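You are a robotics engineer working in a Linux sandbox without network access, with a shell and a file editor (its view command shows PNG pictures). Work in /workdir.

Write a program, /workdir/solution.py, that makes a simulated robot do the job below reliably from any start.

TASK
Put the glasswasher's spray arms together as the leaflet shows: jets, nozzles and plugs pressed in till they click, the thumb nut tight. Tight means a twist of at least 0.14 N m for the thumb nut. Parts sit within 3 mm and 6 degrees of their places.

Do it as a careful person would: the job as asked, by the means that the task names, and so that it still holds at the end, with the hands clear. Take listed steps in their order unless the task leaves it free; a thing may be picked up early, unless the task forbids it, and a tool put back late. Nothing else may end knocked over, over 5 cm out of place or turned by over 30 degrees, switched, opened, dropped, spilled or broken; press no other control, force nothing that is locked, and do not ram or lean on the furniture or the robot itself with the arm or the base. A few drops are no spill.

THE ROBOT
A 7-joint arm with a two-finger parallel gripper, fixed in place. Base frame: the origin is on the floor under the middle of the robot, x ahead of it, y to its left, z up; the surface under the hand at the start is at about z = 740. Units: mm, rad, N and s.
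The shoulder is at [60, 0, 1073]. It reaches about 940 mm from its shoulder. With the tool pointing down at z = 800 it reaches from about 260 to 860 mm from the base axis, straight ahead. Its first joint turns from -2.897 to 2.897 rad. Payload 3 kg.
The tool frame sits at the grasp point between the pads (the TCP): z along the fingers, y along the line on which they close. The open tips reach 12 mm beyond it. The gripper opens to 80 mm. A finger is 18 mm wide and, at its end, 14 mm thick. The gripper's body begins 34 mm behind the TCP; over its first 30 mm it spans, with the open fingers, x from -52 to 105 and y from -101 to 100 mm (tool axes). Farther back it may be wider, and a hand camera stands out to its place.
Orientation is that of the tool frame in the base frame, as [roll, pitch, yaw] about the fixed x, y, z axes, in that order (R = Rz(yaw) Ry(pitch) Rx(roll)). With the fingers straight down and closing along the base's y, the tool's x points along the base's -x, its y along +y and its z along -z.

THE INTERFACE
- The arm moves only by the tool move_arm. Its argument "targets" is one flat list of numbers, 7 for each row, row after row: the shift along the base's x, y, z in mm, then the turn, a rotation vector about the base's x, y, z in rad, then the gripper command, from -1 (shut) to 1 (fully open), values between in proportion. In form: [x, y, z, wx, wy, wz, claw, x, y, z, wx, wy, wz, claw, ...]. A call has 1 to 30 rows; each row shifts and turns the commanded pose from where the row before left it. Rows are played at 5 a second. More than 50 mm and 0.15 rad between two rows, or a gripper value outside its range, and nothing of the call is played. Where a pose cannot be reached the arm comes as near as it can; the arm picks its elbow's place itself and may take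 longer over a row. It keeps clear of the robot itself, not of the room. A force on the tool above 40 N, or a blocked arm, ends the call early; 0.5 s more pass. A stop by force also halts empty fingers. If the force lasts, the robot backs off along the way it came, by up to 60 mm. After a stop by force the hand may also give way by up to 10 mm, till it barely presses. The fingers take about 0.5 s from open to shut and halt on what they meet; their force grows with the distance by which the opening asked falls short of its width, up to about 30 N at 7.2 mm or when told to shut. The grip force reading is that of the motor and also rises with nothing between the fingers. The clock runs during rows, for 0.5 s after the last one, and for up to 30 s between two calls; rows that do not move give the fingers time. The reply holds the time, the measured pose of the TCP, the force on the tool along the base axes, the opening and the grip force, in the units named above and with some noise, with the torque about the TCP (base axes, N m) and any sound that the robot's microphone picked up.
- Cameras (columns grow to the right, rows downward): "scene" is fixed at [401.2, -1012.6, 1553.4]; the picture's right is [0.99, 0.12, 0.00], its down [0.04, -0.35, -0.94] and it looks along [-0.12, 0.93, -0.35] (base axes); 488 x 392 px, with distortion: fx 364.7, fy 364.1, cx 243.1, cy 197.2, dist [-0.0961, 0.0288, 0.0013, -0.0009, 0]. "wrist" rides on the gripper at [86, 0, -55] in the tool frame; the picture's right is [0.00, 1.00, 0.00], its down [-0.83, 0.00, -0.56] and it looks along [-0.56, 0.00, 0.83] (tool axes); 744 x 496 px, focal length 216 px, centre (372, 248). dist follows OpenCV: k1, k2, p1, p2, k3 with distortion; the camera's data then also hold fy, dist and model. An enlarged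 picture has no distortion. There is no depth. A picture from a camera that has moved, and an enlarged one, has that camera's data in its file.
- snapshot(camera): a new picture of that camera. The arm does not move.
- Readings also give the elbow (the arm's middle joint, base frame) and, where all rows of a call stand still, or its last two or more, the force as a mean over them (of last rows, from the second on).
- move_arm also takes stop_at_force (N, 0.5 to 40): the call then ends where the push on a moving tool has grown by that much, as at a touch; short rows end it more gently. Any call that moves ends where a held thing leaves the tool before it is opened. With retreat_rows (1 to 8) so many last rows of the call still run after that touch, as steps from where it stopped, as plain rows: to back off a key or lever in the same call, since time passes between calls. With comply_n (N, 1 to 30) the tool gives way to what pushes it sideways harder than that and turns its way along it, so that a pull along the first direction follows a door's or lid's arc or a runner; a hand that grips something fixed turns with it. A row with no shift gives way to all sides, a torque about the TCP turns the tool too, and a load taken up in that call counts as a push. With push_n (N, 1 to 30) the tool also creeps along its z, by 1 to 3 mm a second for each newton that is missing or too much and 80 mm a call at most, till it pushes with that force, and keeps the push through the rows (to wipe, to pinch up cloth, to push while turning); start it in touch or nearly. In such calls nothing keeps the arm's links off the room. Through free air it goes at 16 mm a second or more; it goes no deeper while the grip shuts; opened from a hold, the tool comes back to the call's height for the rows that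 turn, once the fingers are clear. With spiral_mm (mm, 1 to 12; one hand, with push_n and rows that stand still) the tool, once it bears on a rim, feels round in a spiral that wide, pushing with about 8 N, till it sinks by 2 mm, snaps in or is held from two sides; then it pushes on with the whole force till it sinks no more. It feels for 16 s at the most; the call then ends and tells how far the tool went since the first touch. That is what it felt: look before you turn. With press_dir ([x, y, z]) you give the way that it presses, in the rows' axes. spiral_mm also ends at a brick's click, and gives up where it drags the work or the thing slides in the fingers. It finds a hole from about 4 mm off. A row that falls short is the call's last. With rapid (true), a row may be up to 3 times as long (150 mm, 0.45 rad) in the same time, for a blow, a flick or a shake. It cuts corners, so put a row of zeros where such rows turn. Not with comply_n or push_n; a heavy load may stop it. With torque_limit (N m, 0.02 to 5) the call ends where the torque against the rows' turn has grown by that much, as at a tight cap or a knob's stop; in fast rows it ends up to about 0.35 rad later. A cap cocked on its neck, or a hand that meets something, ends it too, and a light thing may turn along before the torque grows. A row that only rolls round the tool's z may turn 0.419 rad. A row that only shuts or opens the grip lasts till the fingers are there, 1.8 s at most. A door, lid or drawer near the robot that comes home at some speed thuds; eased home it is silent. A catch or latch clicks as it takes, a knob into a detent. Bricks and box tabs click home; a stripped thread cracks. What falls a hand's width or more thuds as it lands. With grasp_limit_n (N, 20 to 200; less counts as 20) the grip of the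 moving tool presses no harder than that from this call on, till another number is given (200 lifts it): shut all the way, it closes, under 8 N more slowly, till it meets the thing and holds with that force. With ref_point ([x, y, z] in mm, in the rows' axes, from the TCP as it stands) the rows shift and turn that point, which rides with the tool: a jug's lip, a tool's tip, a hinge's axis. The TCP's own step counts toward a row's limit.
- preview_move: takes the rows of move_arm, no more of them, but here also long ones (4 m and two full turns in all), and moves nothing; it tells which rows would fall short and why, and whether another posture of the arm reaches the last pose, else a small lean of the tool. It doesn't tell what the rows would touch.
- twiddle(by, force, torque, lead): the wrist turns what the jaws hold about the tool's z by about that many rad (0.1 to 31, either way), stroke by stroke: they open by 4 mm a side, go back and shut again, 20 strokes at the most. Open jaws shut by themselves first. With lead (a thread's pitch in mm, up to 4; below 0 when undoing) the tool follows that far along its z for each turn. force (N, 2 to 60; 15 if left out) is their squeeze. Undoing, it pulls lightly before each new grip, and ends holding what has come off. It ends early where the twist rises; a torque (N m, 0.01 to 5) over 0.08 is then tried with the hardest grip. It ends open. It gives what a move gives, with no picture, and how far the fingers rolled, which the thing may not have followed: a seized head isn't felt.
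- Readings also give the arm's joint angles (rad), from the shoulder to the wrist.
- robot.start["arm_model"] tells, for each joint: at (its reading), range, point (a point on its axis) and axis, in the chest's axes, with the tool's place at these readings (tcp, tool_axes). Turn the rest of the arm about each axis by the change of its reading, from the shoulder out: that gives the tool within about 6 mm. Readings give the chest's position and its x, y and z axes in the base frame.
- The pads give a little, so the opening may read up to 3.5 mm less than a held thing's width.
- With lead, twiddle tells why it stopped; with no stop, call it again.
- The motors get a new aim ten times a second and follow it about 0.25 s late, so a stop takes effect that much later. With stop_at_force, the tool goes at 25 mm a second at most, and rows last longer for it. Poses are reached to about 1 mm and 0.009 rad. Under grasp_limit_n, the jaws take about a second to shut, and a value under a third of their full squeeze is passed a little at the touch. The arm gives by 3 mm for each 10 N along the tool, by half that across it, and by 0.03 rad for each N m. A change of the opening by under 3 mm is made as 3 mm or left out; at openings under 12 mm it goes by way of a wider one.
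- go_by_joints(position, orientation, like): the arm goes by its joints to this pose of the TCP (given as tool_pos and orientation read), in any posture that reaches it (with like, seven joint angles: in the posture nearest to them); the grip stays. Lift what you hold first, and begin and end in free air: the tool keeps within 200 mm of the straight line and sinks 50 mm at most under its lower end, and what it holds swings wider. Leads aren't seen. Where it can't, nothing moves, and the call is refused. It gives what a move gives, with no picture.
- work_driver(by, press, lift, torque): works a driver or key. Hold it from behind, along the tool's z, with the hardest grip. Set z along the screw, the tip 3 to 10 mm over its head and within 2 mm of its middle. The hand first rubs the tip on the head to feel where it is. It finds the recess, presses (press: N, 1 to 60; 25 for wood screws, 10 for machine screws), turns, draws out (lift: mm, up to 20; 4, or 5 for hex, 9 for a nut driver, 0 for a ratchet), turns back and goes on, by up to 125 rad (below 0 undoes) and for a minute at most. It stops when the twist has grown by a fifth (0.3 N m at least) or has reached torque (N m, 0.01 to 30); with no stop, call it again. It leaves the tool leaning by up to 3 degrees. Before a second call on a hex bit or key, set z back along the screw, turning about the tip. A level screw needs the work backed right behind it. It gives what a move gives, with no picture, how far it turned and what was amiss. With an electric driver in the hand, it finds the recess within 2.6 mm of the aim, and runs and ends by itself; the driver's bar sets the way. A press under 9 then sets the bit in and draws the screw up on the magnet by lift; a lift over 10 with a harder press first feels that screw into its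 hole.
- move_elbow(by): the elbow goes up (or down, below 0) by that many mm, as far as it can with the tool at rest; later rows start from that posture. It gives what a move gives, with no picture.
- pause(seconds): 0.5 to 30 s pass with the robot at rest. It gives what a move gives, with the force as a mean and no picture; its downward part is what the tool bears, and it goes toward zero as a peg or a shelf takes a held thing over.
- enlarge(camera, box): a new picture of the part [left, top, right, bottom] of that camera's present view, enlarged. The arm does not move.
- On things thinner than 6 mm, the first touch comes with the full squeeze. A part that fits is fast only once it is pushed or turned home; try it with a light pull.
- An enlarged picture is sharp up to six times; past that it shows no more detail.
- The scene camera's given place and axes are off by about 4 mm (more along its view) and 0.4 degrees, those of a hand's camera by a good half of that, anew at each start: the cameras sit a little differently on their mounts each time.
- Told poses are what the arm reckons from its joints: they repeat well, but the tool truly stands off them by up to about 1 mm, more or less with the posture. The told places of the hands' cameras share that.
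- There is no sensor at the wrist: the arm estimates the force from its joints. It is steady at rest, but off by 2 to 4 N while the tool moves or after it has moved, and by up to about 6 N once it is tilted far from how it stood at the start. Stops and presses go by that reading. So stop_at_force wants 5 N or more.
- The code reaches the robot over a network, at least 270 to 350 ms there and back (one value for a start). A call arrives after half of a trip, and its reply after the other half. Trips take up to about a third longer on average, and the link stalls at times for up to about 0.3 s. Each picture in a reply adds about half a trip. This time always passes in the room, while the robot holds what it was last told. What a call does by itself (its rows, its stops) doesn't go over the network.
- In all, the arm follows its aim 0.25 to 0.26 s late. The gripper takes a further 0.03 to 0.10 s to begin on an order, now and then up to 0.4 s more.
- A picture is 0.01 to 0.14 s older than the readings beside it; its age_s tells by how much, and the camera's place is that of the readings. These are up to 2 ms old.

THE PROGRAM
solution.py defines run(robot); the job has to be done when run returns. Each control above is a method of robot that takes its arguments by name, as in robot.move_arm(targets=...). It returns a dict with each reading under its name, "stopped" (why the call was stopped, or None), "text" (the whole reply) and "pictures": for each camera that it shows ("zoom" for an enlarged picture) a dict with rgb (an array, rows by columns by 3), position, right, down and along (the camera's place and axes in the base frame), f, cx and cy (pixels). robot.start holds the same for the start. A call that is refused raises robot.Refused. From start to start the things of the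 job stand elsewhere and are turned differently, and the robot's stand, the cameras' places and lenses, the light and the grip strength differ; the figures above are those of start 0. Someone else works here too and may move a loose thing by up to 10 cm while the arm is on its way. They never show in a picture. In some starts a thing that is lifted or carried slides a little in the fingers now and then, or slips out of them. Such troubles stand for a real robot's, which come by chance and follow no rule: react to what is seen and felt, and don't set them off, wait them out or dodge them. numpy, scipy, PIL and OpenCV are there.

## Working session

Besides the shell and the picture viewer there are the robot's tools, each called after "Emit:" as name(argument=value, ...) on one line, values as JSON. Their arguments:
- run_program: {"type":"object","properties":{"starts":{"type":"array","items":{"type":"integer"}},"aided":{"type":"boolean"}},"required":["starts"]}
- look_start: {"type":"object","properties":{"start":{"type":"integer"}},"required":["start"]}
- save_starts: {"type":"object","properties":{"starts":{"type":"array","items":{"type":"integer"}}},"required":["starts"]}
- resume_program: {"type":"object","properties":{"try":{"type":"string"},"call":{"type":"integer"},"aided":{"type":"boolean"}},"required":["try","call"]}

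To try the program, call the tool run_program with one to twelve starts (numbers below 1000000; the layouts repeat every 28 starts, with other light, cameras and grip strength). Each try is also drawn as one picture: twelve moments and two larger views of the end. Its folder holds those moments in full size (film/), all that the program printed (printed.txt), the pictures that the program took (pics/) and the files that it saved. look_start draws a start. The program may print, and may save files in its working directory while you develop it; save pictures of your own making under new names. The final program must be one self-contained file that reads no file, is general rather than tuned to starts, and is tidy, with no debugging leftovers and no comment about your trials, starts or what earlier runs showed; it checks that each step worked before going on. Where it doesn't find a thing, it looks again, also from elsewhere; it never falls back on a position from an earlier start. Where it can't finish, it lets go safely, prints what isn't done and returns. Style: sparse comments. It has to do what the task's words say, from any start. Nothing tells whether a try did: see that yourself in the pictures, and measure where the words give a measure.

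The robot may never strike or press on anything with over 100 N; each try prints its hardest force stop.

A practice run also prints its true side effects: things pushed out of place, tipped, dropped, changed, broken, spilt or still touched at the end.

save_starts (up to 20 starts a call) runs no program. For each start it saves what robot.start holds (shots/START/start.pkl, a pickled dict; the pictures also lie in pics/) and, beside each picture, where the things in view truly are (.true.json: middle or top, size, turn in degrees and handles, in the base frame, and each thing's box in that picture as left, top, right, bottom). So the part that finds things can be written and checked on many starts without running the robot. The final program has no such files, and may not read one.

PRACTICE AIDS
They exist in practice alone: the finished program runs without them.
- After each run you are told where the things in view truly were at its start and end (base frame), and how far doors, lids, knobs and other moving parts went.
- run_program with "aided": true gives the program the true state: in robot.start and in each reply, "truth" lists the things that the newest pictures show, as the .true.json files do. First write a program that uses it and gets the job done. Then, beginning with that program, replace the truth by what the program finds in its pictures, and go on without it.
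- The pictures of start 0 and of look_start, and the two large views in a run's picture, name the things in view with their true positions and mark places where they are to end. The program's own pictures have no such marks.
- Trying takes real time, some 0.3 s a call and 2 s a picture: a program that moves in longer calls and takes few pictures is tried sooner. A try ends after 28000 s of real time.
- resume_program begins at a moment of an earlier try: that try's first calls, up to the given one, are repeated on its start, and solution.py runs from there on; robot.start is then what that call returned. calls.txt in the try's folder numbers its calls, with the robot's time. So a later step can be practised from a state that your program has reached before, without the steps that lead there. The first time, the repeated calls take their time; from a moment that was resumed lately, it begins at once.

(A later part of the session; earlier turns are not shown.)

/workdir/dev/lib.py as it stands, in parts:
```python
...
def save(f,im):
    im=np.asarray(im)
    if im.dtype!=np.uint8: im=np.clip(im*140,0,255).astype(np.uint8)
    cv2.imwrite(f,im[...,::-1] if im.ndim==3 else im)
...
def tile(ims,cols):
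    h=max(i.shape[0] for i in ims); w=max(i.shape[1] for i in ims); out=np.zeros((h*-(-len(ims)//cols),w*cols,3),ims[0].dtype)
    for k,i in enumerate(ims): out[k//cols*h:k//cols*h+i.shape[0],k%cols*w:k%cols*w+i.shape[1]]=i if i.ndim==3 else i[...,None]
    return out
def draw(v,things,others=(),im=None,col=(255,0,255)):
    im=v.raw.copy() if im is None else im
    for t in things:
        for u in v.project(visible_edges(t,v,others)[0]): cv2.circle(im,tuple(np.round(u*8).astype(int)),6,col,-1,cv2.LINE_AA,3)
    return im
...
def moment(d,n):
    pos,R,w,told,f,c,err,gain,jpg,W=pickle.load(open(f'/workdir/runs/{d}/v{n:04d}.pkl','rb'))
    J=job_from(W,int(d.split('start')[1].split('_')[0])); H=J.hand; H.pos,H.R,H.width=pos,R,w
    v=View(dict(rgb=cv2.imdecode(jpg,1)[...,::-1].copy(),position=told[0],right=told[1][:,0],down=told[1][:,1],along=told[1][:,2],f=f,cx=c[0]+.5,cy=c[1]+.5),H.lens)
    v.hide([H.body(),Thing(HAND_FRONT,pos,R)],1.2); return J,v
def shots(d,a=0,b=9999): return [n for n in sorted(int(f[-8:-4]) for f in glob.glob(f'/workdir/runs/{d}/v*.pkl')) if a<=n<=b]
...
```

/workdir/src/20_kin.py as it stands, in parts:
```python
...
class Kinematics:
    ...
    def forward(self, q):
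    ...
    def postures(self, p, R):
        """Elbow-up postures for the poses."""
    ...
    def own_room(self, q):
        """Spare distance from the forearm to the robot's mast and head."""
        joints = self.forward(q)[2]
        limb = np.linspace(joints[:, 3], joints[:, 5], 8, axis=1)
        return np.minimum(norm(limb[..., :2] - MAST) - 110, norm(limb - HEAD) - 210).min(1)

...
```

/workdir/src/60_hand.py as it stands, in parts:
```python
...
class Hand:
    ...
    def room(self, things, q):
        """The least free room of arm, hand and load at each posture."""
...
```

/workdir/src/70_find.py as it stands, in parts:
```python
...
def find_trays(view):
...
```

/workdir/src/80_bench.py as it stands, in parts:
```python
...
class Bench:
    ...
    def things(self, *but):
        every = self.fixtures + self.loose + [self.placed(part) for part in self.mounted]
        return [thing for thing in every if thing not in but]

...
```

Emit:
run_program(starts=[28,29,30,31,32,33,34,35,36,37,38,39])

```text
start 28: the program ran to its end; ended at 28 s after 18 calls; force stops 0; side effects: none; picture: runs/021_start28/film.png
truly, at the start (base frame, mm): spray arm hub middle [484.0, 575.0, 806.0], turned 6.0 degrees; wash arm middle [291.0, 711.0, 772.0], turned 48.0 degrees; rinse arm middle [217.0, 778.0, 753.0], turned 48.0 degrees; bearing bush middle [745.0, 373.0, 750.0], turned 105.0 degrees; arm spacer middle [759.0, 279.0, 754.0], turned 31.0 degrees; thrust washer middle [713.0, 431.0, 749.0], turned -77.0 degrees; wash jet middle [806.0, 194.0, 752.0], turned 133.0 degrees; wash jet middle [583.0, 209.0, 761.0], turned -45.0 degrees; wash jet middle [773.0, 216.0, 754.0], turned -63.0 degrees; wash jet middle [615.0, 241.0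, 761.0], turned -45.0 degrees; wash jet middle [770.0, 157.0, 752.0], turned -92.0 degrees; wash jet middle [532.0, 326.0, 752.0], turned -115.0 degrees; end plug middle [844.0, 322.0, 756.0], turned 79.0 degrees; end plug middle [629.0, 393.0, 763.0], turned 79.0 degrees; rinse nozzle middle [556.0, 191.0, 752.0], turned 75.0 degrees; rinse nozzle middle [713.0, 147.0, 752.0], turned 130.0 degrees
truly, at the end (base frame, mm): spray arm hub middle [484.0, 575.0, 806.0], turned 6.0 degrees; wash arm middle [291.0, 711.0, 772.0], turned 48.0 degrees; rinse arm middle [217.0, 778.0, 753.0], turned 48.0 degrees; bearing bush middle [745.0, 373.0, 750.0], turned 105.0 degrees; arm spacer middle [759.0, 279.0, 754.0], turned 31.0 degrees; thrust washer middle [713.0, 431.0, 749.0], turned -77.0 degrees; wash jet middle [806.0, 194.0, 752.0], turned 133.0 degrees; wash jet middle [583.0, 209.0, 761.0], turned -45.0 degrees; wash jet middle [773.0, 216.0, 754.0], turned -63.0 degrees; wash jet middle [615.0, 241.0, 761.0], turned -45.0 degrees; wash jet middle [770.0, 157.0, 752.0], turned -92.0 degrees; wash jet middle [532.0, 326.0, 752.0], turned -115.0 degrees; end plug middle [844.0, 322.0, 756.0], turned 79.0 degrees; end plug middle [629.0, 393.0, 763.0], turned 79.0 degrees; rinse nozzle middle [556.0, 191.0, 752.0], turned 75.0 degrees; rinse nozzle middle [713.0, 147.0, 752.0], turned 130.0 degrees

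start 29: the program ran to its end; ended at 11 s after 8 calls; force stops 0; side effects: none; picture: runs/021_start29/film.png
truly, at the start (base frame, mm): spray arm hub middle [297.0, 482.0, 806.0], turned -65.0 degrees; wash arm middle [241.0, 652.0, 772.0], turned -139.0 degrees; rinse arm middle [160.0, 745.0, 753.0], turned 44.0 degrees; bearing bush middle [600.0, 359.0, 750.0], turned -48.0 degrees; arm spacer middle [668.0, 285.0, 754.0], turned -48.0 degrees; thrust washer middle [744.0, 268.0, 749.0], turned -177.0 degrees; wash jet middle [669.0, 458.0, 756.0], turned -18.0 degrees; wash jet middle [502.0, 221.0, 761.0], turned -48.0 degrees; wash jet middle [654.0, 372.0, 756.0], turned 132.0 degrees; wash jet middle [580.0, 109.0, 754.0], turned -64.0 degrees; wash jet middle [659.0, 347.0, 754.0], turned 146.0 degrees; wash jet middle [581.0, 415.0, 756.0], turned 122.0 degrees; end plug middle [714.0, 174.0, 752.0], turned 106.0 degrees; end plug middle [519.0, 355.0, 756.0], turned -151.0 degrees; rinse nozzle middle [486.0, 190.0, 752.0], turned 54.0 degrees; rinse nozzle middle [550.0, 127.0, 752.0], turned 42.0 degrees
truly, at the end (base frame, mm): spray arm hub middle [297.0, 482.0, 806.0], turned -65.0 degrees; wash arm middle [241.0, 652.0, 772.0], turned -139.0 degrees; rinse arm middle [160.0, 745.0, 753.0], turned 44.0 degrees; bearing bush middle [600.0, 359.0, 750.0], turned -48.0 degrees; arm spacer middle [668.0, 285.0, 754.0], turned -48.0 degrees; thrust washer middle [744.0, 268.0, 749.0], turned -177.0 degrees; wash jet middle [669.0, 458.0, 756.0], turned -18.0 degrees; wash jet middle [502.0, 221.0, 761.0], turned -48.0 degrees; wash jet middle [654.0, 372.0, 756.0], turned 132.0 degrees; wash jet middle [580.0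, 109.0, 754.0], turned -64.0 degrees; wash jet middle [659.0, 347.0, 754.0], turned 146.0 degrees; wash jet middle [581.0, 415.0, 756.0], turned 122.0 degrees; end plug middle [714.0, 174.0, 752.0], turned 106.0 degrees; end plug middle [519.0, 355.0, 756.0], turned -151.0 degrees; rinse nozzle middle [486.0, 190.0, 752.0], turned 54.0 degrees; rinse nozzle middle [550.0, 127.0, 752.0], turned 42.0 degrees
solution.py:869: RuntimeWarning: invalid value encountered in divide
  return [cv2.GaussianBlur(part / np.maximum(seen, min(2, len(views))), (0, 0), 0.7) for part in total]
EXCEPTION

start 30: the program ran to its end; ended at 9 s after 6 calls; force stops 0; side effects: none; picture: runs/021_start30/film.png
truly, at the start (base frame, mm): spray arm hub middle [-3.0, 690.0, 806.0], turned 30.0 degrees; wash arm middle [-266.0, 591.0, 772.0], turned 99.0 degrees; rinse arm middle [-375.0, 557.0, 753.0], turned -85.0 degrees; bearing bush middle [185.0, 662.0, 750.0], turned -119.0 degrees; arm spacer middle [321.0, 637.0, 754.0], turned -140.0 degrees; thrust washer middle [159.0, 733.0, 749.0], turned -10.0 degrees; wash jet middle [175.0, 574.0, 761.0], turned 157.0 degrees; wash jet middle [215.0, 479.0, 761.0], turned -6.0 degrees; wash jet middle [382.0, 665.0, 763.0], turned -118.0 degrees; wash jet middle [356.0, 510.0, 756.0], turned 72.0 degrees; wash jet middle [137.0, 602.0, 756.0], turned 25.0 degrees; wash jet middle [254.0, 763.0, 756.0], turned 2.0 degrees; end plug middle [323.0, 559.0, 761.0], turned -6.0 degrees; rinse nozzle middle [209.0, 444.0, 754.0], turned 26.0 degrees; rinse nozzle middle [247.0, 444.0, 752.0], turned 103.0 degrees; rinse nozzle middle [269.0, 519.0, 762.0], turned -6.0 degrees
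truly, at the end (base frame, mm): spray arm hub middle [-3.0, 690.0, 806.0], turned 30.0 degrees; wash arm middle [-266.0, 591.0, 772.0], turned 99.0 degrees; rinse arm middle [-375.0, 557.0, 753.0], turned -85.0 degrees; bearing bush middle [185.0, 662.0, 750.0], turned -119.0 degrees; arm spacer middle [321.0, 637.0, 754.0], turned -140.0 degrees; thrust washer middle [159.0, 733.0, 749.0], turned -10.0 degrees; wash jet middle [175.0, 574.0, 761.0], turned 157.0 degrees; wash jet middle [215.0, 479.0, 761.0], turned -6.0 degrees; wash jet middle [382.0, 665.0, 763.0], turned -118.0 degrees; wash jet middle [356.0, 510.0, 756.0], turned 72.0 degrees; wash jet middle [137.0, 602.0, 756.0], turned 25.0 degrees; wash jet middle [254.0, 763.0, 756.0], turned 2.0 degrees; end plug middle [120.0, 424.0, 752.0], turned 170.0 degrees; end plug middle [323.0, 559.0, 761.0], turned -6.0 degrees; rinse nozzle middle [209.0, 444.0, 754.0], turned 26.0 degrees; rinse nozzle middle [247.0, 444.0, 752.0], turned 103.0 degrees
EXCEPTION

start 31: the program ran to its end; ended at 79 s after 26 calls; force stops 0; side effects: none; picture: runs/021_start31/film.png
truly, at the start (base frame, mm): spray arm hub middle [488.0, 526.0, 806.0], turned 98.0 degrees; wash arm middle [315.0, 616.0, 772.0], turned 45.0 degrees; rinse arm middle [244.0, 700.0, 753.0], turned 24.0 degrees; bearing bush middle [636.0, 287.0, 750.0], turned -18.0 degrees; arm spacer middle [741.0, 273.0, 754.0], turned -133.0 degrees; thrust washer middle [498.0, 291.0, 745.0], turned -54.0 degrees; wash jet middle [781.0, 328.0, 755.0], turned 27.0 degrees; wash jet middle [548.0, 173.0, 761.0], turned -45.0 degrees; wash jet middle [556.0, 349.0, 752.0], turned -162.0 degrees; wash jet middle [580.0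, 205.0, 761.0], turned -45.0 degrees; wash jet middle [707.0, 95.0, 752.0], turned -74.0 degrees; wash jet middle [724.0, 369.0, 756.0], turned 173.0 degrees; end plug middle [832.0, 219.0, 752.0], turned -29.0 degrees; end plug middle [782.0, 171.0, 752.0], turned -165.0 degrees; rinse nozzle middle [600.0, 77.0, 752.0], turned 45.0 degrees; rinse nozzle middle [619.0, 103.0, 762.0], turned -45.0 degrees
truly, at the end (base frame, mm): spray arm hub middle [488.0, 526.0, 806.0], turned 98.0 degrees; wash arm middle [315.0, 616.0, 772.0], turned 45.0 degrees; rinse arm middle [244.0, 700.0, 753.0], turned 24.0 degrees; bearing bush middle [636.0, 287.0, 750.0], turned -18.0 degrees; arm spacer middle [741.0, 273.0, 754.0], turned -133.0 degrees; thrust washer middle [498.0, 291.0, 745.0], turned -54.0 degrees; wash jet middle [781.0, 328.0, 755.0], turned 27.0 degrees; wash jet middle [548.0, 173.0, 761.0], turned -45.0 degrees; wash jet middle [556.0, 349.0, 752.0], turned -162.0 degrees; wash jet middle [580.0, 205.0, 761.0], turned -45.0 degrees; wash jet middle [707.0, 95.0, 752.0], turned -74.0 degrees; wash jet middle [724.0, 369.0, 756.0], turned 173.0 degrees; end plug middle [832.0, 219.0, 752.0], turned -29.0 degrees; end plug middle [782.0, 171.0, 752.0], turned -165.0 degrees; rinse nozzle middle [600.0, 77.0, 752.0], turned 45.0 degrees; rinse nozzle middle [619.0, 103.0, 762.0], turned -45.0 degrees

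start 32: the program ran to its end; ended at 85 s after 26 calls; force stops 0; side effects: none; picture: runs/021_start32/film.png
truly, at the start (base frame, mm): spray arm hub middle [386.0, 486.0, 806.0], turned 180.0 degrees; wash arm middle [83.0, 672.0, 772.0], turned -133.0 degrees; rinse arm middle [48.0, 719.0, 753.0], turned 46.0 degrees; bearing bush middle [535.0, 238.0, 750.0], turned 120.0 degrees; arm spacer middle [561.0, 10.0, 750.0], turned 31.0 degrees; thrust washer middle [585.0, 330.0, 749.0], turned -45.0 degrees; wash jet middle [386.0, 262.0, 751.0], turned 46.0 degrees; wash jet middle [442.0, 138.0, 761.0], turned -45.0 degrees; wash jet middle [680.0, 382.0, 752.0], turned 77.0 degrees; wash jet middle [433.0, 100.0, 760.0], turned 179.0 degrees; wash jet middle [484.0, 288.0, 755.0], turned 7.0 degrees; wash jet middle [674.0, 188.0, 754.0], turned 37.0 degrees; end plug middle [586.0, 361.0, 759.0], turned -173.0 degrees; end plug middle [708.0, 222.0, 756.0], turned -28.0 degrees; rinse nozzle middle [475.0, 171.0, 762.0], turned 167.0 degrees; rinse nozzle middle [513.0, 67.0, 762.0], turned -45.0 degrees
truly, at the end (base frame, mm): spray arm hub middle [386.0, 486.0, 806.0], turned 180.0 degrees; wash arm middle [83.0, 672.0, 772.0], turned -133.0 degrees; rinse arm middle [48.0, 719.0, 753.0], turned 46.0 degrees; bearing bush middle [535.0, 238.0, 750.0], turned 120.0 degrees; arm spacer middle [561.0, 10.0, 750.0], turned 31.0 degrees; thrust washer middle [585.0, 330.0, 749.0], turned -45.0 degrees; wash jet middle [386.0, 262.0, 751.0], turned 46.0 degrees; wash jet middle [442.0, 138.0, 761.0], turned -45.0 degrees; wash jet middle [433.0, 100.0, 760.0], turned 179.0 degrees; wash jet middle [484.0, 288.0, 755.0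], turned 7.0 degrees; wash jet middle [674.0, 188.0, 754.0], turned 37.0 degrees; end plug middle [586.0, 361.0, 759.0], turned -173.0 degrees; end plug middle [708.0, 222.0, 756.0], turned -28.0 degrees; rinse nozzle middle [475.0, 171.0, 762.0], turned 167.0 degrees; rinse nozzle middle [513.0, 67.0, 762.0], turned -45.0 degrees; rinse nozzle middle [509.0, 134.0, 762.0], turned -45.0 degrees

start 33: the program ran to its end; ended at 76 s after 26 calls; force stops 0; side effects: none; picture: runs/021_start33/film.png
truly, at the start (base frame, mm): spray arm hub middle [499.0, 552.0, 806.0], turned -17.0 degrees; wash arm middle [259.0, 758.0, 772.0], turned 40.0 degrees; rinse arm middle [195.0, 835.0, 753.0], turned 40.0 degrees; bearing bush middle [674.0, 451.0, 750.0], turned 129.0 degrees; arm spacer middle [746.0, 350.0, 754.0], turned -45.0 degrees; thrust washer middle [750.0, 469.0, 749.0], turned -81.0 degrees; wash jet middle [607.0, 417.0, 756.0], turned 177.0 degrees; wash jet middle [578.0, 236.0, 756.0], turned -152.0 degrees; wash jet middle [811.0, 407.0, 756.0], turned -30.0 degrees; wash jet middle [676.0, 178.0, 756.0], turned -121.0 degrees; wash jet middle [674.0, 363.0, 756.0], turned 125.0 degrees; wash jet middle [527.0, 392.0, 752.0], turned -151.0 degrees; end plug middle [725.0, 412.0, 756.0], turned 133.0 degrees; end plug middle [781.0, 311.0, 756.0], turned -169.0 degrees; rinse nozzle middle [556.0, 262.0, 759.0], turned 34.0 degrees; rinse nozzle middle [650.0, 276.0, 762.0], turned -45.0 degrees
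truly, at the end (base frame, mm): spray arm hub middle [499.0, 552.0, 806.0], turned -17.0 degrees; wash arm middle [259.0, 758.0, 772.0], turned 40.0 degrees; rinse arm middle [195.0, 835.0, 753.0], turned 40.0 degrees; bearing bush middle [674.0, 451.0, 750.0], turned 129.0 degrees; arm spacer middle [746.0, 350.0, 754.0], turned -45.0 degrees; thrust washer middle [750.0, 469.0, 749.0], turned -81.0 degrees; wash jet middle [607.0, 417.0, 756.0], turned 177.0 degrees; wash jet middle [578.0, 236.0, 756.0], turned -152.0 degrees; wash jet middle [676.0, 178.0, 756.0], turned -121.0 degrees; wash jet middle [674.0, 363.0, 756.0], turned 125.0 degrees; wash jet middle [527.0, 392.0, 752.0], turned -151.0 degrees; end plug middle [725.0, 412.0, 756.0], turned 133.0 degrees; end plug middle [781.0, 311.0, 756.0], turned -169.0 degrees; rinse nozzle middle [556.0, 262.0, 759.0], turned 34.0 degrees; rinse nozzle middle [714.0, 218.0, 752.0], turned 130.0 degrees; rinse nozzle middle [650.0, 276.0, 762.0], turned -45.0 degrees

start 34: the program ran to its end; ended at 102 s after 34 calls; force stops 0; side effects: none; picture: runs/021_start34/film.png
truly, at the start (base frame, mm): spray arm hub middle [70.0, 608.0, 806.0], turned 26.0 degrees; wash arm middle [-220.0, 636.0, 772.0], turned 93.0 degrees; rinse arm middle [-320.0, 630.0, 753.0], turned 93.0 degrees; bearing bush middle [345.0, 680.0, 750.0], turned -141.0 degrees; arm spacer middle [474.0, 679.0, 754.0], turned -112.0 degrees; thrust washer middle [375.0, 784.0, 749.0], turned -15.0 degrees; wash jet middle [450.0, 791.0, 756.0], turned -63.0 degrees; wash jet middle [365.0, 510.0, 761.0], turned 0.0 degrees; wash jet middle [245.0, 596.0, 752.0], turned -142.0 degrees; wash jet middle [409.0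, 476.0, 756.0], turned 48.0 degrees; wash jet middle [327.0, 467.0, 763.0], turned 19.0 degrees; wash jet middle [500.0, 762.0, 756.0], turned 50.0 degrees; end plug middle [544.0, 589.0, 755.0], turned 28.0 degrees; end plug middle [314.0, 758.0, 756.0], turned 2.0 degrees; rinse nozzle middle [415.0, 510.0, 762.0], turned 0.0 degrees; rinse nozzle middle [465.0, 510.0, 762.0], turned 0.0 degrees
truly, at the end (base frame, mm): spray arm hub middle [70.0, 608.0, 806.0], turned 26.0 degrees; wash arm middle [-220.0, 636.0, 772.0], turned 93.0 degrees; bearing bush middle [345.0, 680.0, 750.0], turned -141.0 degrees; arm spacer middle [474.0, 679.0, 754.0], turned -112.0 degrees; thrust washer middle [375.0, 784.0, 749.0], turned -15.0 degrees; wash jet middle [450.0, 791.0, 756.0], turned -63.0 degrees; wash jet middle [365.0, 510.0, 761.0], turned 0.0 degrees; wash jet middle [245.0, 596.0, 752.0], turned -142.0 degrees; wash jet middle [409.0, 476.0, 756.0], turned 48.0 degrees; wash jet middle [327.0, 467.0, 763.0], turned 19.0 degrees; wash jet middle [500.0, 762.0, 756.0], turned 50.0 degrees; end plug middle [544.0, 589.0, 755.0], turned 28.0 degrees; end plug middle [314.0, 758.0, 756.0], turned 2.0 degrees; rinse nozzle middle [415.0, 510.0, 762.0], turned 0.0 degrees; rinse nozzle middle [465.0, 510.0, 762.0], turned 0.0 degrees; rinse nozzle middle [415.0, 555.0, 762.0], turned 0.0 degrees

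start 35: the program ran to its end; ended at 30 s after 18 calls; force stops 0; side effects: none; picture: runs/021_start35/film.png
truly, at the start (base frame, mm): spray arm hub middle [156.0, 542.0, 806.0], turned -88.0 degrees; wash arm middle [-117.0, 589.0, 772.0], turned 90.0 degrees; rinse arm middle [-217.0, 588.0, 753.0], turned 90.0 degrees; bearing bush middle [367.0, 630.0, 750.0], turned -43.0 degrees; arm spacer middle [468.0, 595.0, 754.0], turned 92.0 degrees; thrust washer middle [364.0, 705.0, 749.0], turned 130.0 degrees; wash jet middle [261.0, 406.0, 750.0], turned 168.0 degrees; wash jet middle [408.0, 457.0, 761.0], turned -2.0 degrees; wash jet middle [428.0, 660.0, 754.0], turned 173.0 degrees; wash jet middle [409.0, 502.0, 761.0], turned -2.0 degrees; wash jet middle [351.0, 777.0, 750.0], turned -1.0 degrees; wash jet middle [609.0, 680.0, 752.0], turned 40.0 degrees; end plug middle [322.0, 484.0, 757.0], turned -136.0 degrees; end plug middle [548.0, 525.0, 760.0], turned -65.0 degrees; rinse nozzle middle [444.0, 426.0, 752.0], turned 59.0 degrees; rinse nozzle middle [485.0, 426.0, 752.0], turned 85.0 degrees
truly, at the end (base frame, mm): spray arm hub middle [156.0, 542.0, 806.0], turned -88.0 degrees; wash arm middle [-117.0, 589.0, 772.0], turned 90.0 degrees; rinse arm middle [-217.0, 588.0, 753.0], turned 90.0 degrees; bearing bush middle [367.0, 630.0, 750.0], turned -43.0 degrees; arm spacer middle [468.0, 595.0, 754.0], turned 92.0 degrees; thrust washer middle [364.0, 705.0, 749.0], turned 130.0 degrees; wash jet middle [261.0, 406.0, 750.0], turned 168.0 degrees; wash jet middle [408.0, 457.0, 761.0], turned -2.0 degrees; wash jet middle [428.0, 660.0, 754.0], turned 173.0 degrees; wash jet middle [409.0, 502.0,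 761.0], turned -2.0 degrees; wash jet middle [351.0, 777.0, 750.0], turned -1.0 degrees; wash jet middle [609.0, 680.0, 752.0], turned 40.0 degrees; end plug middle [322.0, 484.0, 757.0], turned -136.0 degrees; end plug middle [548.0, 525.0, 760.0], turned -65.0 degrees; rinse nozzle middle [444.0, 426.0, 752.0], turned 59.0 degrees; rinse nozzle middle [485.0, 426.0, 752.0], turned 85.0 degrees

start 36: the program ran to its end; ended at 30 s after 18 calls; force stops 0; side effects: none; picture: runs/021_start36/film.png
truly, at the start (base frame, mm): spray arm hub middle [-14.0, 626.0, 806.0], turned -126.0 degrees; wash arm middle [-222.0, 620.0, 772.0], turned 89.0 degrees; rinse arm middle [-322.0, 621.0, 753.0], turned 89.0 degrees; bearing bush middle [189.0, 556.0, 746.0], turned 142.0 degrees; arm spacer middle [435.0, 779.0, 754.0], turned 104.0 degrees; thrust washer middle [445.0, 644.0, 749.0], turned 45.0 degrees; wash jet middle [392.0, 650.0, 756.0], turned 158.0 degrees; wash jet middle [315.0, 510.0, 761.0], turned 0.0 degrees; wash jet middle [485.0, 565.0, 752.0], turned -25.0 degrees; wash jet middle [315.0, 555.0, 761.0], turned 0.0 degrees; wash jet middle [242.0, 796.0, 756.0], turned 125.0 degrees; wash jet middle [438.0, 696.0, 756.0], turned 71.0 degrees; end plug middle [196.0, 620.0, 752.0], turned -136.0 degrees; end plug middle [271.0, 698.0, 756.0], turned 46.0 degrees; rinse nozzle middle [350.0, 476.0, 756.0], turned 94.0 degrees; rinse nozzle middle [432.0, 480.0, 752.0], turned 79.0 degrees
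truly, at the end (base frame, mm): spray arm hub middle [-14.0, 626.0, 806.0], turned -126.0 degrees; wash arm middle [-222.0, 620.0, 772.0], turned 89.0 degrees; rinse arm middle [-322.0, 621.0, 753.0], turned 89.0 degrees; bearing bush middle [189.0, 556.0, 746.0], turned 142.0 degrees; arm spacer middle [435.0, 779.0, 754.0], turned 104.0 degrees; thrust washer middle [445.0, 644.0, 749.0], turned 45.0 degrees; wash jet middle [392.0, 650.0, 756.0], turned 158.0 degrees; wash jet middle [315.0, 510.0, 761.0], turned 0.0 degrees; wash jet middle [485.0, 565.0, 752.0], turned -25.0 degrees; wash jet middle [315.0, 555.0, 761.0], turned 0.0 degrees; wash jet middle [242.0, 796.0, 756.0], turned 125.0 degrees; wash jet middle [438.0, 696.0, 756.0], turned 71.0 degrees; end plug middle [196.0, 620.0, 752.0], turned -136.0 degrees; end plug middle [271.0, 698.0, 756.0], turned 46.0 degrees; rinse nozzle middle [350.0, 476.0, 756.0], turned 94.0 degrees; rinse nozzle middle [432.0, 480.0, 752.0], turned 79.0 degrees

start 37: the program ran to its end; ended at 84 s after 30 calls; force stops 0; side effects: none; picture: runs/021_start37/film.png
truly, at the start (base frame, mm): spray arm hub middle [62.0, 548.0, 806.0], turned -122.0 degrees; wash arm middle [-264.0, 553.0, 772.0], turned 94.0 degrees; rinse arm middle [-364.0, 545.0, 753.0], turned 94.0 degrees; bearing bush middle [194.0, 493.0, 746.0], turned 1.0 degrees; arm spacer middle [399.0, 604.0, 754.0], turned 179.0 degrees; thrust washer middle [293.0, 619.0, 749.0], turned -43.0 degrees; wash jet middle [195.0, 637.0, 752.0], turned -64.0 degrees; wash jet middle [315.0, 410.0, 761.0], turned 0.0 degrees; wash jet middle [242.0, 568.0, 756.0], turned 165.0 degrees; wash jet middle [336.0, 366.0, 763.0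], turned 73.0 degrees; wash jet middle [195.0, 688.0, 752.0], turned -27.0 degrees; wash jet middle [253.0, 743.0, 752.0], turned -48.0 degrees; end plug middle [482.0, 674.0, 752.0], turned -43.0 degrees; end plug middle [228.0, 404.0, 756.0], turned -118.0 degrees; rinse nozzle middle [365.0, 410.0, 762.0], turned 0.0 degrees; rinse nozzle middle [450.0, 450.0, 752.0], turned 1.0 degrees
truly, at the end (base frame, mm): spray arm hub middle [62.0, 548.0, 806.0], turned -122.0 degrees; wash arm middle [-264.0, 553.0, 772.0], turned 94.0 degrees; rinse arm middle [-364.0, 545.0, 753.0], turned 94.0 degrees; bearing bush middle [194.0, 493.0, 746.0], turned 1.0 degrees; arm spacer middle [399.0, 604.0, 754.0], turned 179.0 degrees; thrust washer middle [293.0, 619.0, 749.0], turned -43.0 degrees; wash jet middle [195.0, 637.0, 752.0], turned -64.0 degrees; wash jet middle [315.0, 410.0, 761.0], turned 0.0 degrees; wash jet middle [242.0, 568.0, 756.0], turned 165.0 degrees; wash jet middle [336.0, 366.0, 763.0], turned 73.0 degrees; wash jet middle [195.0, 688.0, 752.0], turned -27.0 degrees; wash jet middle [253.0, 743.0, 752.0], turned -48.0 degrees; end plug middle [482.0, 674.0, 752.0], turned -43.0 degrees; end plug middle [228.0, 404.0, 756.0], turned -118.0 degrees; rinse nozzle middle [365.0, 410.0, 762.0], turned 0.0 degrees; rinse nozzle middle [450.0, 450.0, 752.0], turned 1.0 degrees

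start 38: the program ran to its end; ended at 29 s after 18 calls; force stops 0; side effects: none; picture: runs/021_start38/film.png
truly, at the start (base frame, mm): spray arm hub middle [460.0, 528.0, 806.0], turned -179.0 degrees; wash arm middle [229.0, 670.0, 772.0], turned 44.0 degrees; rinse arm middle [160.0, 742.0, 753.0], turned 44.0 degrees; bearing bush middle [625.0, 301.0, 750.0], turned -64.0 degrees; arm spacer middle [648.0, 412.0, 754.0], turned 146.0 degrees; thrust washer middle [682.0, 360.0, 749.0], turned -59.0 degrees; wash jet middle [768.0, 427.0, 754.0], turned 138.0 degrees; wash jet middle [513.0, 209.0, 761.0], turned -45.0 degrees; wash jet middle [550.0, 362.0, 756.0], turned 87.0 degrees; wash jet middle [544.0, 240.0, 761.0], turned -45.0 degrees; wash jet middle [482.0, 300.0, 756.0], turned -161.0 degrees; wash jet middle [601.0, 63.0, 752.0], turned -27.0 degrees; end plug middle [674.0, 507.0, 752.0], turned 113.0 degrees; end plug middle [645.0, 101.0, 752.0], turned -111.0 degrees; rinse nozzle middle [548.0, 173.0, 762.0], turned -45.0 degrees; rinse nozzle middle [531.0, 144.0, 752.0], turned 63.0 degrees
truly, at the end (base frame, mm): spray arm hub middle [460.0, 528.0, 806.0], turned -179.0 degrees; wash arm middle [229.0, 670.0, 772.0], turned 44.0 degrees; rinse arm middle [160.0, 742.0, 753.0], turned 44.0 degrees; bearing bush middle [625.0, 301.0, 750.0], turned -64.0 degrees; arm spacer middle [648.0, 412.0, 754.0], turned 146.0 degrees; thrust washer middle [682.0, 360.0, 749.0], turned -59.0 degrees; wash jet middle [768.0, 427.0, 754.0], turned 138.0 degrees; wash jet middle [513.0, 209.0, 761.0], turned -45.0 degrees; wash jet middle [550.0, 362.0, 756.0], turned 87.0 degrees; wash jet middle [544.0, 240.0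, 761.0], turned -45.0 degrees; wash jet middle [482.0, 300.0, 756.0], turned -161.0 degrees; wash jet middle [601.0, 63.0, 752.0], turned -27.0 degrees; end plug middle [674.0, 507.0, 752.0], turned 113.0 degrees; end plug middle [645.0, 101.0, 752.0], turned -111.0 degrees; rinse nozzle middle [548.0, 173.0, 762.0], turned -45.0 degrees; rinse nozzle middle [531.0, 144.0, 752.0], turned 63.0 degrees

start 39: the program ran to its end; ended at 79 s after 26 calls; force stops 0; side effects: none; picture: runs/021_start39/film.png
truly, at the start (base frame, mm): spray arm hub middle [150.0, 599.0, 806.0], turned -85.0 degrees; rinse arm middle [-229.0, 593.0, 753.0], turned 98.0 degrees; bearing bush middle [436.0, 607.0, 750.0], turned -94.0 degrees; arm spacer middle [405.0, 720.0, 754.0], turned 71.0 degrees; thrust washer middle [296.0, 617.0, 745.0], turned -51.0 degrees; wash jet middle [296.0, 546.0, 752.0], turned 47.0 degrees; wash jet middle [424.0, 463.0, 761.0], turned -4.0 degrees; wash jet middle [482.0, 676.0, 756.0], turned -42.0 degrees; wash jet middle [427.0, 508.0, 761.0], turned -4.0 degrees; wash jet middle [527.0, 626.0, 756.0], turned 155.0 degrees; wash jet middle [383.0, 422.0, 763.0], turned 73.0 degrees; end plug middle [303.0, 490.0, 752.0], turned 178.0 degrees; end plug middle [298.0, 438.0, 752.0], turned 110.0 degrees; rinse nozzle middle [473.0, 459.0, 762.0], turned -4.0 degrees; rinse nozzle middle [494.0, 424.0, 752.0], turned 87.0 degrees; rinse nozzle middle [477.0, 504.0, 762.0], turned -4.0 degrees
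truly, at the end (base frame, mm): spray arm hub middle [150.0, 599.0, 806.0], turned -85.0 degrees; wash arm middle [-130.0, 606.0, 772.0], turned 98.0 degrees; rinse arm middle [-229.0, 593.0, 753.0], turned 98.0 degrees; bearing bush middle [436.0, 607.0, 750.0], turned -94.0 degrees; arm spacer middle [405.0, 720.0, 754.0], turned 71.0 degrees; thrust washer middle [296.0, 617.0, 745.0], turned -51.0 degrees; wash jet middle [296.0, 546.0, 752.0], turned 47.0 degrees; wash jet middle [424.0, 463.0, 761.0], turned -4.0 degrees; wash jet middle [482.0, 676.0, 756.0], turned -42.0 degrees; wash jet middle [427.0, 508.0, 761.0], turned -4.0 degrees; wash jet middle [527.0, 626.0, 756.0], turned 155.0 degrees; wash jet middle [383.0, 422.0, 763.0], turned 73.0 degrees; end plug middle [303.0, 490.0, 752.0], turned 178.0 degrees; end plug middle [298.0, 438.0, 752.0], turned 110.0 degrees; rinse nozzle middle [473.0, 459.0, 762.0], turned -4.0 degrees; rinse nozzle middle [494.0, 424.0, 752.0], turned 87.0 degrees
```

```bash
cd /workdir; for s in 28 29 30 35 36 38; do echo == $s; tail -8 runs/021_start$s/log.txt | cut -c1-200 | grep -v "^  [a-z]* [a-z]* \["; done; for s in 31 32 33 34 37 39; do grep -E "survey|scan|RETRY" runs/021_start$s/log.txt | cut -c1-260; done
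```

```text
== 28
END clock 27.3 cpu 59
== 29
    fit(thing, views, (5, 3, 2, 1.5, 1), level(10, 3, 0.1 if len(yaws) > 1 else 1e-5), others)
    ~~~^^^^^^^^^^^^^^^^^^^^^^^^^^^^^^^^^^^^^^^^^^^^^^^^^^^^^^^^^^^^^^^^^^^^^^^^^^^^^^^^^^^^^^^
  File "solution.py", line 535, in fit
    points, normals, offset, weight, pixel = (np.concatenate(m) for m in zip(*matches))
    ^^^^^^^^^^^^^^^^^^^^^^^^^^^^^^^^^^^^^^
ValueError: not enough values to unpack (expected 5, got 0)

END clock 8.4 cpu 3
== 30
  File "solution.py", line 1737, in g
    try: r = f(self, *a, **k)
             ~^^^^^^^^^^^^^^^
  File "solution.py", line 1208, in survey
    raise GiveUp("the hub was not found")
<run_path>.GiveUp: the hub was not found

END clock 8.5 cpu 3
== 35
END clock 29.2 cpu 53
== 36
END clock 29.4 cpu 50
== 38
END clock 28.0 cpu 56
[26] scan: [590.79 180.81 739.78] 200 new: ['wash jet [723.7 368.  754.1] t3 s0.98', 'wash jet [557.3 348.8 748.4] t0 s0.97', 'wash jet [707.3  94.7 748.4] t0 s0.96', 'wash jet [548.3 173.5 757.7] t0 s0.95', 'wash jet [580.2 205.2 757.7] t0 s0.95'] gone: ['was
[26] survey: clock 78.3 cal [ 1.26  0.1   0.74  0.07 -1.84  1.87] rack s0.86 hub [489.69 525.99 740.03] s0.79 fixtures 7 missing []
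[26] scan: [484.02 144.46 739.24] 200 new: ['arm spacer [559.7  10.1 738.4] t0 s0.51'] gone: [] 
[26] survey: clock 83.9 cal [-0.43  0.43 -0.62 -1.6  -0.29  0.33] rack s0.85 hub [385.72 485.76 738.88] s0.80 fixtures 6 missing []
[26] scan: [625.6  285.59 739.15] 200 new: ['wash jet [809.6 403.6 752.3] t0 s0.97', 'wash jet [577.2 235.1 752.4] t0 s0.96', 'wash jet [674.5 176.7 752.3] t0 s0.96', 'wash jet [527.3 390.5 748.3] t0 s0.95', 'wash jet [606.1 415.5 751.9] t2 s0.95', 'wash jet [
[26] survey: clock 75.6 cal [ 0.3  -0.56  0.17 -0.89 -0.16 -2.29] rack s0.95 hub [498.48 549.51 739.34] s0.87 fixtures 7 missing []
[30] scan: [388.93 546.07 739.67] 200 new: ['wash jet [326.  468.  759.8] t0 s0.98', 'wash jet [243.9 596.6 749.2] t0 s0.98', 'wash jet [407.8 477.3 752.7] t2 s0.98', 'wash jet [363.8 511.  757.6] t0 s0.96'] gone: ['wash jet [326.2 467.8 759.3] t0 s0.98', 'was
[34] scan: [388.18 726.07 739.67] 200 new: ['wash jet [447.8 792.  752.3] t4 s0.98', 'wash jet [498.7 763.3 752.3] t0 s0.98', 'wash jet [244.2 596.7 749.3] t1 s0.97'] gone: ['wash jet [498.4 763.2 752.4] t0 s0.97', 'wash jet [243.9 596.6 749.2] t0 s0.98'] (5s)
[34] survey: clock 101.7 cal [-0.34 -0.64  0.01  0.51 -0.05 -4.04] rack s0.87 hub [ 68.6  608.99 740.52] s0.89 fixtures 7 missing []
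[30] scan: [339.64 445.69 739.18] 200 new: ['end plug [235.9 402.  766.3] t0 s0.88', 'end plug [485.3 568.7 842.3] t59 s0.76'] gone: [] (5s)
[30] survey: clock 83.2 cal [-1.34 -0.23  0.12 -1.09  0.6  -0.03] rack s0.89 hub [ 62.01 548.13 741.31] s0.89 fixtures 6 missing []
[26] scan: [452.13 496.46 739.63] 200 new: ['wash jet [296.9 546.6 748.4] t0 s0.97', 'wash jet [526.9 626.5 752.3] t0 s0.96', 'wash jet [383.7 422.2 759.4] t0 s0.96', 'wash jet [482.6 676.  752.3] t0 s0.96', 'wash jet [424.1 463.2 757.5] t0 s0.95', 'wash jet [
[26] survey: clock 78.4 cal [ 0.74 -0.46 -0.78  0.07 -1.04  6.55] rack s0.86 hub [150.67 599.1  741.57] s0.91 fixtures 7 missing []
```

```bash
cd /workdir; for s in 29 30; do echo == $s; head -12 runs/021_start$s/log.txt | cut -c1-220; cat runs/021_start$s/calls.txt; done; cat runs/021_start37/log.txt | cut -c1-200; ls shots | wc -l
```

```text
== 29
Traceback (most recent call last):
  File "solution.py", line 1781, in run
    try: _run(robot)
         ~~~~^^^^^^^
  File "solution.py", line 1785, in _run
    job=Job(robot); job.bench.survey(); pickle.dump({k:robot.start[k] for k in robot.start if k not in('pictures','truth')},open('start.pkl','wb'))
                    ~~~~~~~~~~~~~~~~^^
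  File "solution.py", line 1737, in g
    try: r = f(self, *a, **k)
             ~^^^^^^^^^^^^^^^
  File "solution.py", line 1221, in survey
    self.rack = find_level(RACK, far[:1], Grid(parts_tray.pos, (170, 220), 2, yaw), [RACK_Z], yaws)
1 1.8 s go_by_joints
2 2.1 s snapshot
3 5.0 s go_by_joints
4 5.4 s snapshot
5 8.4 s go_by_joints
6 8.7 s snapshot
7 9.2 s enlarge
8 10.4 s enlarge
== 30
Traceback (most recent call last):
  File "solution.py", line 1781, in run
    try: _run(robot)
         ~~~~^^^^^^^
  File "solution.py", line 1785, in _run
    job=Job(robot); job.bench.survey(); pickle.dump({k:robot.start[k] for k in robot.start if k not in('pictures','truth')},open('start.pkl','wb'))
                    ~~~~~~~~~~~~~~~~^^
  File "solution.py", line 1737, in g
    try: r = f(self, *a, **k)
             ~^^^^^^^^^^^^^^^
  File "solution.py", line 1208, in survey
    raise GiveUp("the hub was not found")
1 1.8 s go_by_joints
2 2.1 s snapshot
3 4.8 s go_by_joints
4 5.0 s snapshot
5 8.5 s go_by_joints
6 8.8 s snapshot
[30] scan: [339.64 445.69 739.18] 200 new: ['end plug [235.9 402.  766.3] t0 s0.88', 'end plug [485.3 568.7 842.3] t59 s0.76'] gone: [] (5s)
[30] survey: clock 83.2 cal [-1.34 -0.23  0.12 -1.09  0.6  -0.03] rack s0.89 hub [ 62.01 548.13 741.31] s0.89 fixtures 6 missing []
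  wash arm [-264.1  552.5  743.5] t0 s0.81
  rinse arm [-364.6  544.9  741.4] t0 s0.98
  bearing bush [194.4 493.1 739.3] t0 s0.90
  arm spacer [398.8 604.5 742.3] t0 s0.77
  thrust washer [292.7 619.2 742.4] t0 s0.75
  thumb nut [411.4 675.6 744.3] t0 s0.71
  wash jet [195.7 687.6 748.3] t0 s0.98
  wash jet [195.2 637.  748.3] t0 s0.96
  wash jet [252.5 743.6 755.3] t180 s0.96
  wash jet [336.6 366.7 759.3] t0 s0.93
  wash jet [315.5 410.7 757. ] t0 s0.93
  wash jet [242.2 568.1 752.3] t0 s0.93
  rinse nozzle [365.1 455.6 757. ] t0 s0.96
  rinse nozzle [365.2 410.7 757. ] t0 s0.96
  rinse nozzle [368.  379.8 752.3] t89 s0.91
  rinse nozzle [449.6 455.1 752.8] t92 s0.90
  end plug [235.9 402.  766.3] t0 s0.88
  end plug [485.3 568.7 842.3] t59 s0.76 (63s)
END clock 83.2 cpu 63
28
```

```bash
cd /workdir; cat > /tmp/a.py <<'E'
import sys; sys.path.insert(0,'/workdir/dev')
from lib import *
for d in ('021_start29','021_start30'):
  for n in shots(d):
    J,v=moment(d,n); H=J.hand; q=H.q[None]
    print(d,n,H.pos,H.q,'own',H.arm.own_room(q),'room',H.room(J.bench.things(),q),'fk',H.arm.forward(q)[0]-H.pos, H.arm.postures(H.pos[None],H.R[None]))
E
OMP_NUM_THREADS=1 python3 /tmp/a.py
```

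```text
021_start29 2 [ 464.4 -112.2 1240. ] [-0.26 -0.4  -0.01  2.05 -0.    1.54  0.01] own [48.74] room [30.] fk [[-0.2   0.34 -0.75]] (array([[-0.27, -0.4 ,  0.  ,  2.05, -0.  ,  1.54,  0.  ]]), array([ True]))
021_start29 4 [ 361.  -293.  1239.8] [-0.77 -0.4  -0.    2.04  0.    1.55 -0.  ] own [42.72] room [30.] fk [[-0.07  0.03  0.31]] (array([[-0.77, -0.4 , -0.  ,  2.04,  0.  ,  1.55, -0.  ]]), array([ True]))
021_start29 6 [ 443.5  -64.1 1200.6] [-0.17 -0.54  0.    2.27  0.    1.41  0.  ] own [33.59] room [30.] fk [[ 0.04 -0.04 -0.52]] (array([[-0.17, -0.54,  0.  ,  2.27, -0.  ,  1.41,  0.  ]]), array([ True]))
021_start29 7 [ 443.5  -64.1 1200.6] [-0.17 -0.54  0.    2.27  0.    1.41  0.  ] own [33.59] room [30.] fk [[ 0.04 -0.04 -0.52]] (array([[-0.17, -0.54,  0.  ,  2.27, -0.  ,  1.41,  0.  ]]), array([ True]))
021_start29 8 [ 443.5  -64.1 1200.6] [-0.17 -0.54  0.    2.27  0.    1.41  0.  ] own [33.59] room [30.] fk [[ 0.04 -0.04 -0.52]] (array([[-0.17, -0.54,  0.  ,  2.27, -0.  ,  1.41,  0.  ]]), array([ True]))
021_start30 2 [ 384.2  266.9 1240. ] [ 0.67 -0.4   0.01  2.04  0.01  1.55 -0.01] own [76.53] room [30.] fk [[0.03 0.19 0.77]] (array([[ 0.69, -0.4 , -0.  ,  2.04,  0.01,  1.55, -0.01]]), array([ True]))
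021_start30 4 [ 472.7   78.3 1240.2] [ 0.18 -0.4   0.    2.04  0.    1.54  0.  ] own [61.49] room [30.] fk [[-0.12 -0.04 -0.27]] (array([[ 0.19, -0.4 , -0.  ,  2.04,  0.  ,  1.54,  0.  ]]), array([ True]))
021_start30 6 [ 216.7  389.6 1239.6] [ 1.19 -0.4  -0.    2.04  0.    1.55  0.  ] own [53.71] room [30.] fk [[ 0.11  0.16 -0.22]] (array([[ 1.19, -0.4 , -0.  ,  2.04,  0.  ,  1.55,  0.  ]]), array([ True]))
```

```bash
cd /workdir; cat > /tmp/a.py <<'E'
import sys; sys.path.insert(0,'/workdir/dev')
from lib import *
ims=[]
for d in ('021_start29','021_start30'):
  for n in [n for n in shots(d) if n<7]:
    J,v=moment(d,n); H=J.hand
    T=find_trays(v); print(d,n,H.lens.gain,[(t.pos,np.degrees(t.yaw).round()) for t in T])
    ims.append(draw(v,T))
save('/workdir/pics/m.png',cv2.resize(tile(ims,3),None,fx=.7,fy=.7,interpolation=cv2.INTER_AREA))
E
OMP_NUM_THREADS=1 python3 /tmp/a.py
```

```text
021_start29 2 [1. 1. 1.] [(array([606.6, 286.7, 739.3]), np.float64(-48.0))]
021_start29 4 [0.01 0.01 0.01] [(array([  243.8, -1167.6,   739.3]), np.float64(-176.0))]
021_start29 6 [0.01 0.01 0.01] [(array([609.2, 291.4, 739.3]), np.float64(-48.0))]
021_start30 2 [1. 1. 1.] [(array([249.1, 592.1, 739.3]), np.float64(-4.0))]
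021_start30 4 [0.01 0.   0.  ] [(array([249.8, 594.6, 739.3]), np.float64(-4.0))]
021_start30 6 [0.01 0.01 0.01] [(array([-312.4,  578.7,  739.3]), np.float64(8.0)), (array([254.6, 592.7, 739.3]), np.float64(-4.0))]
```

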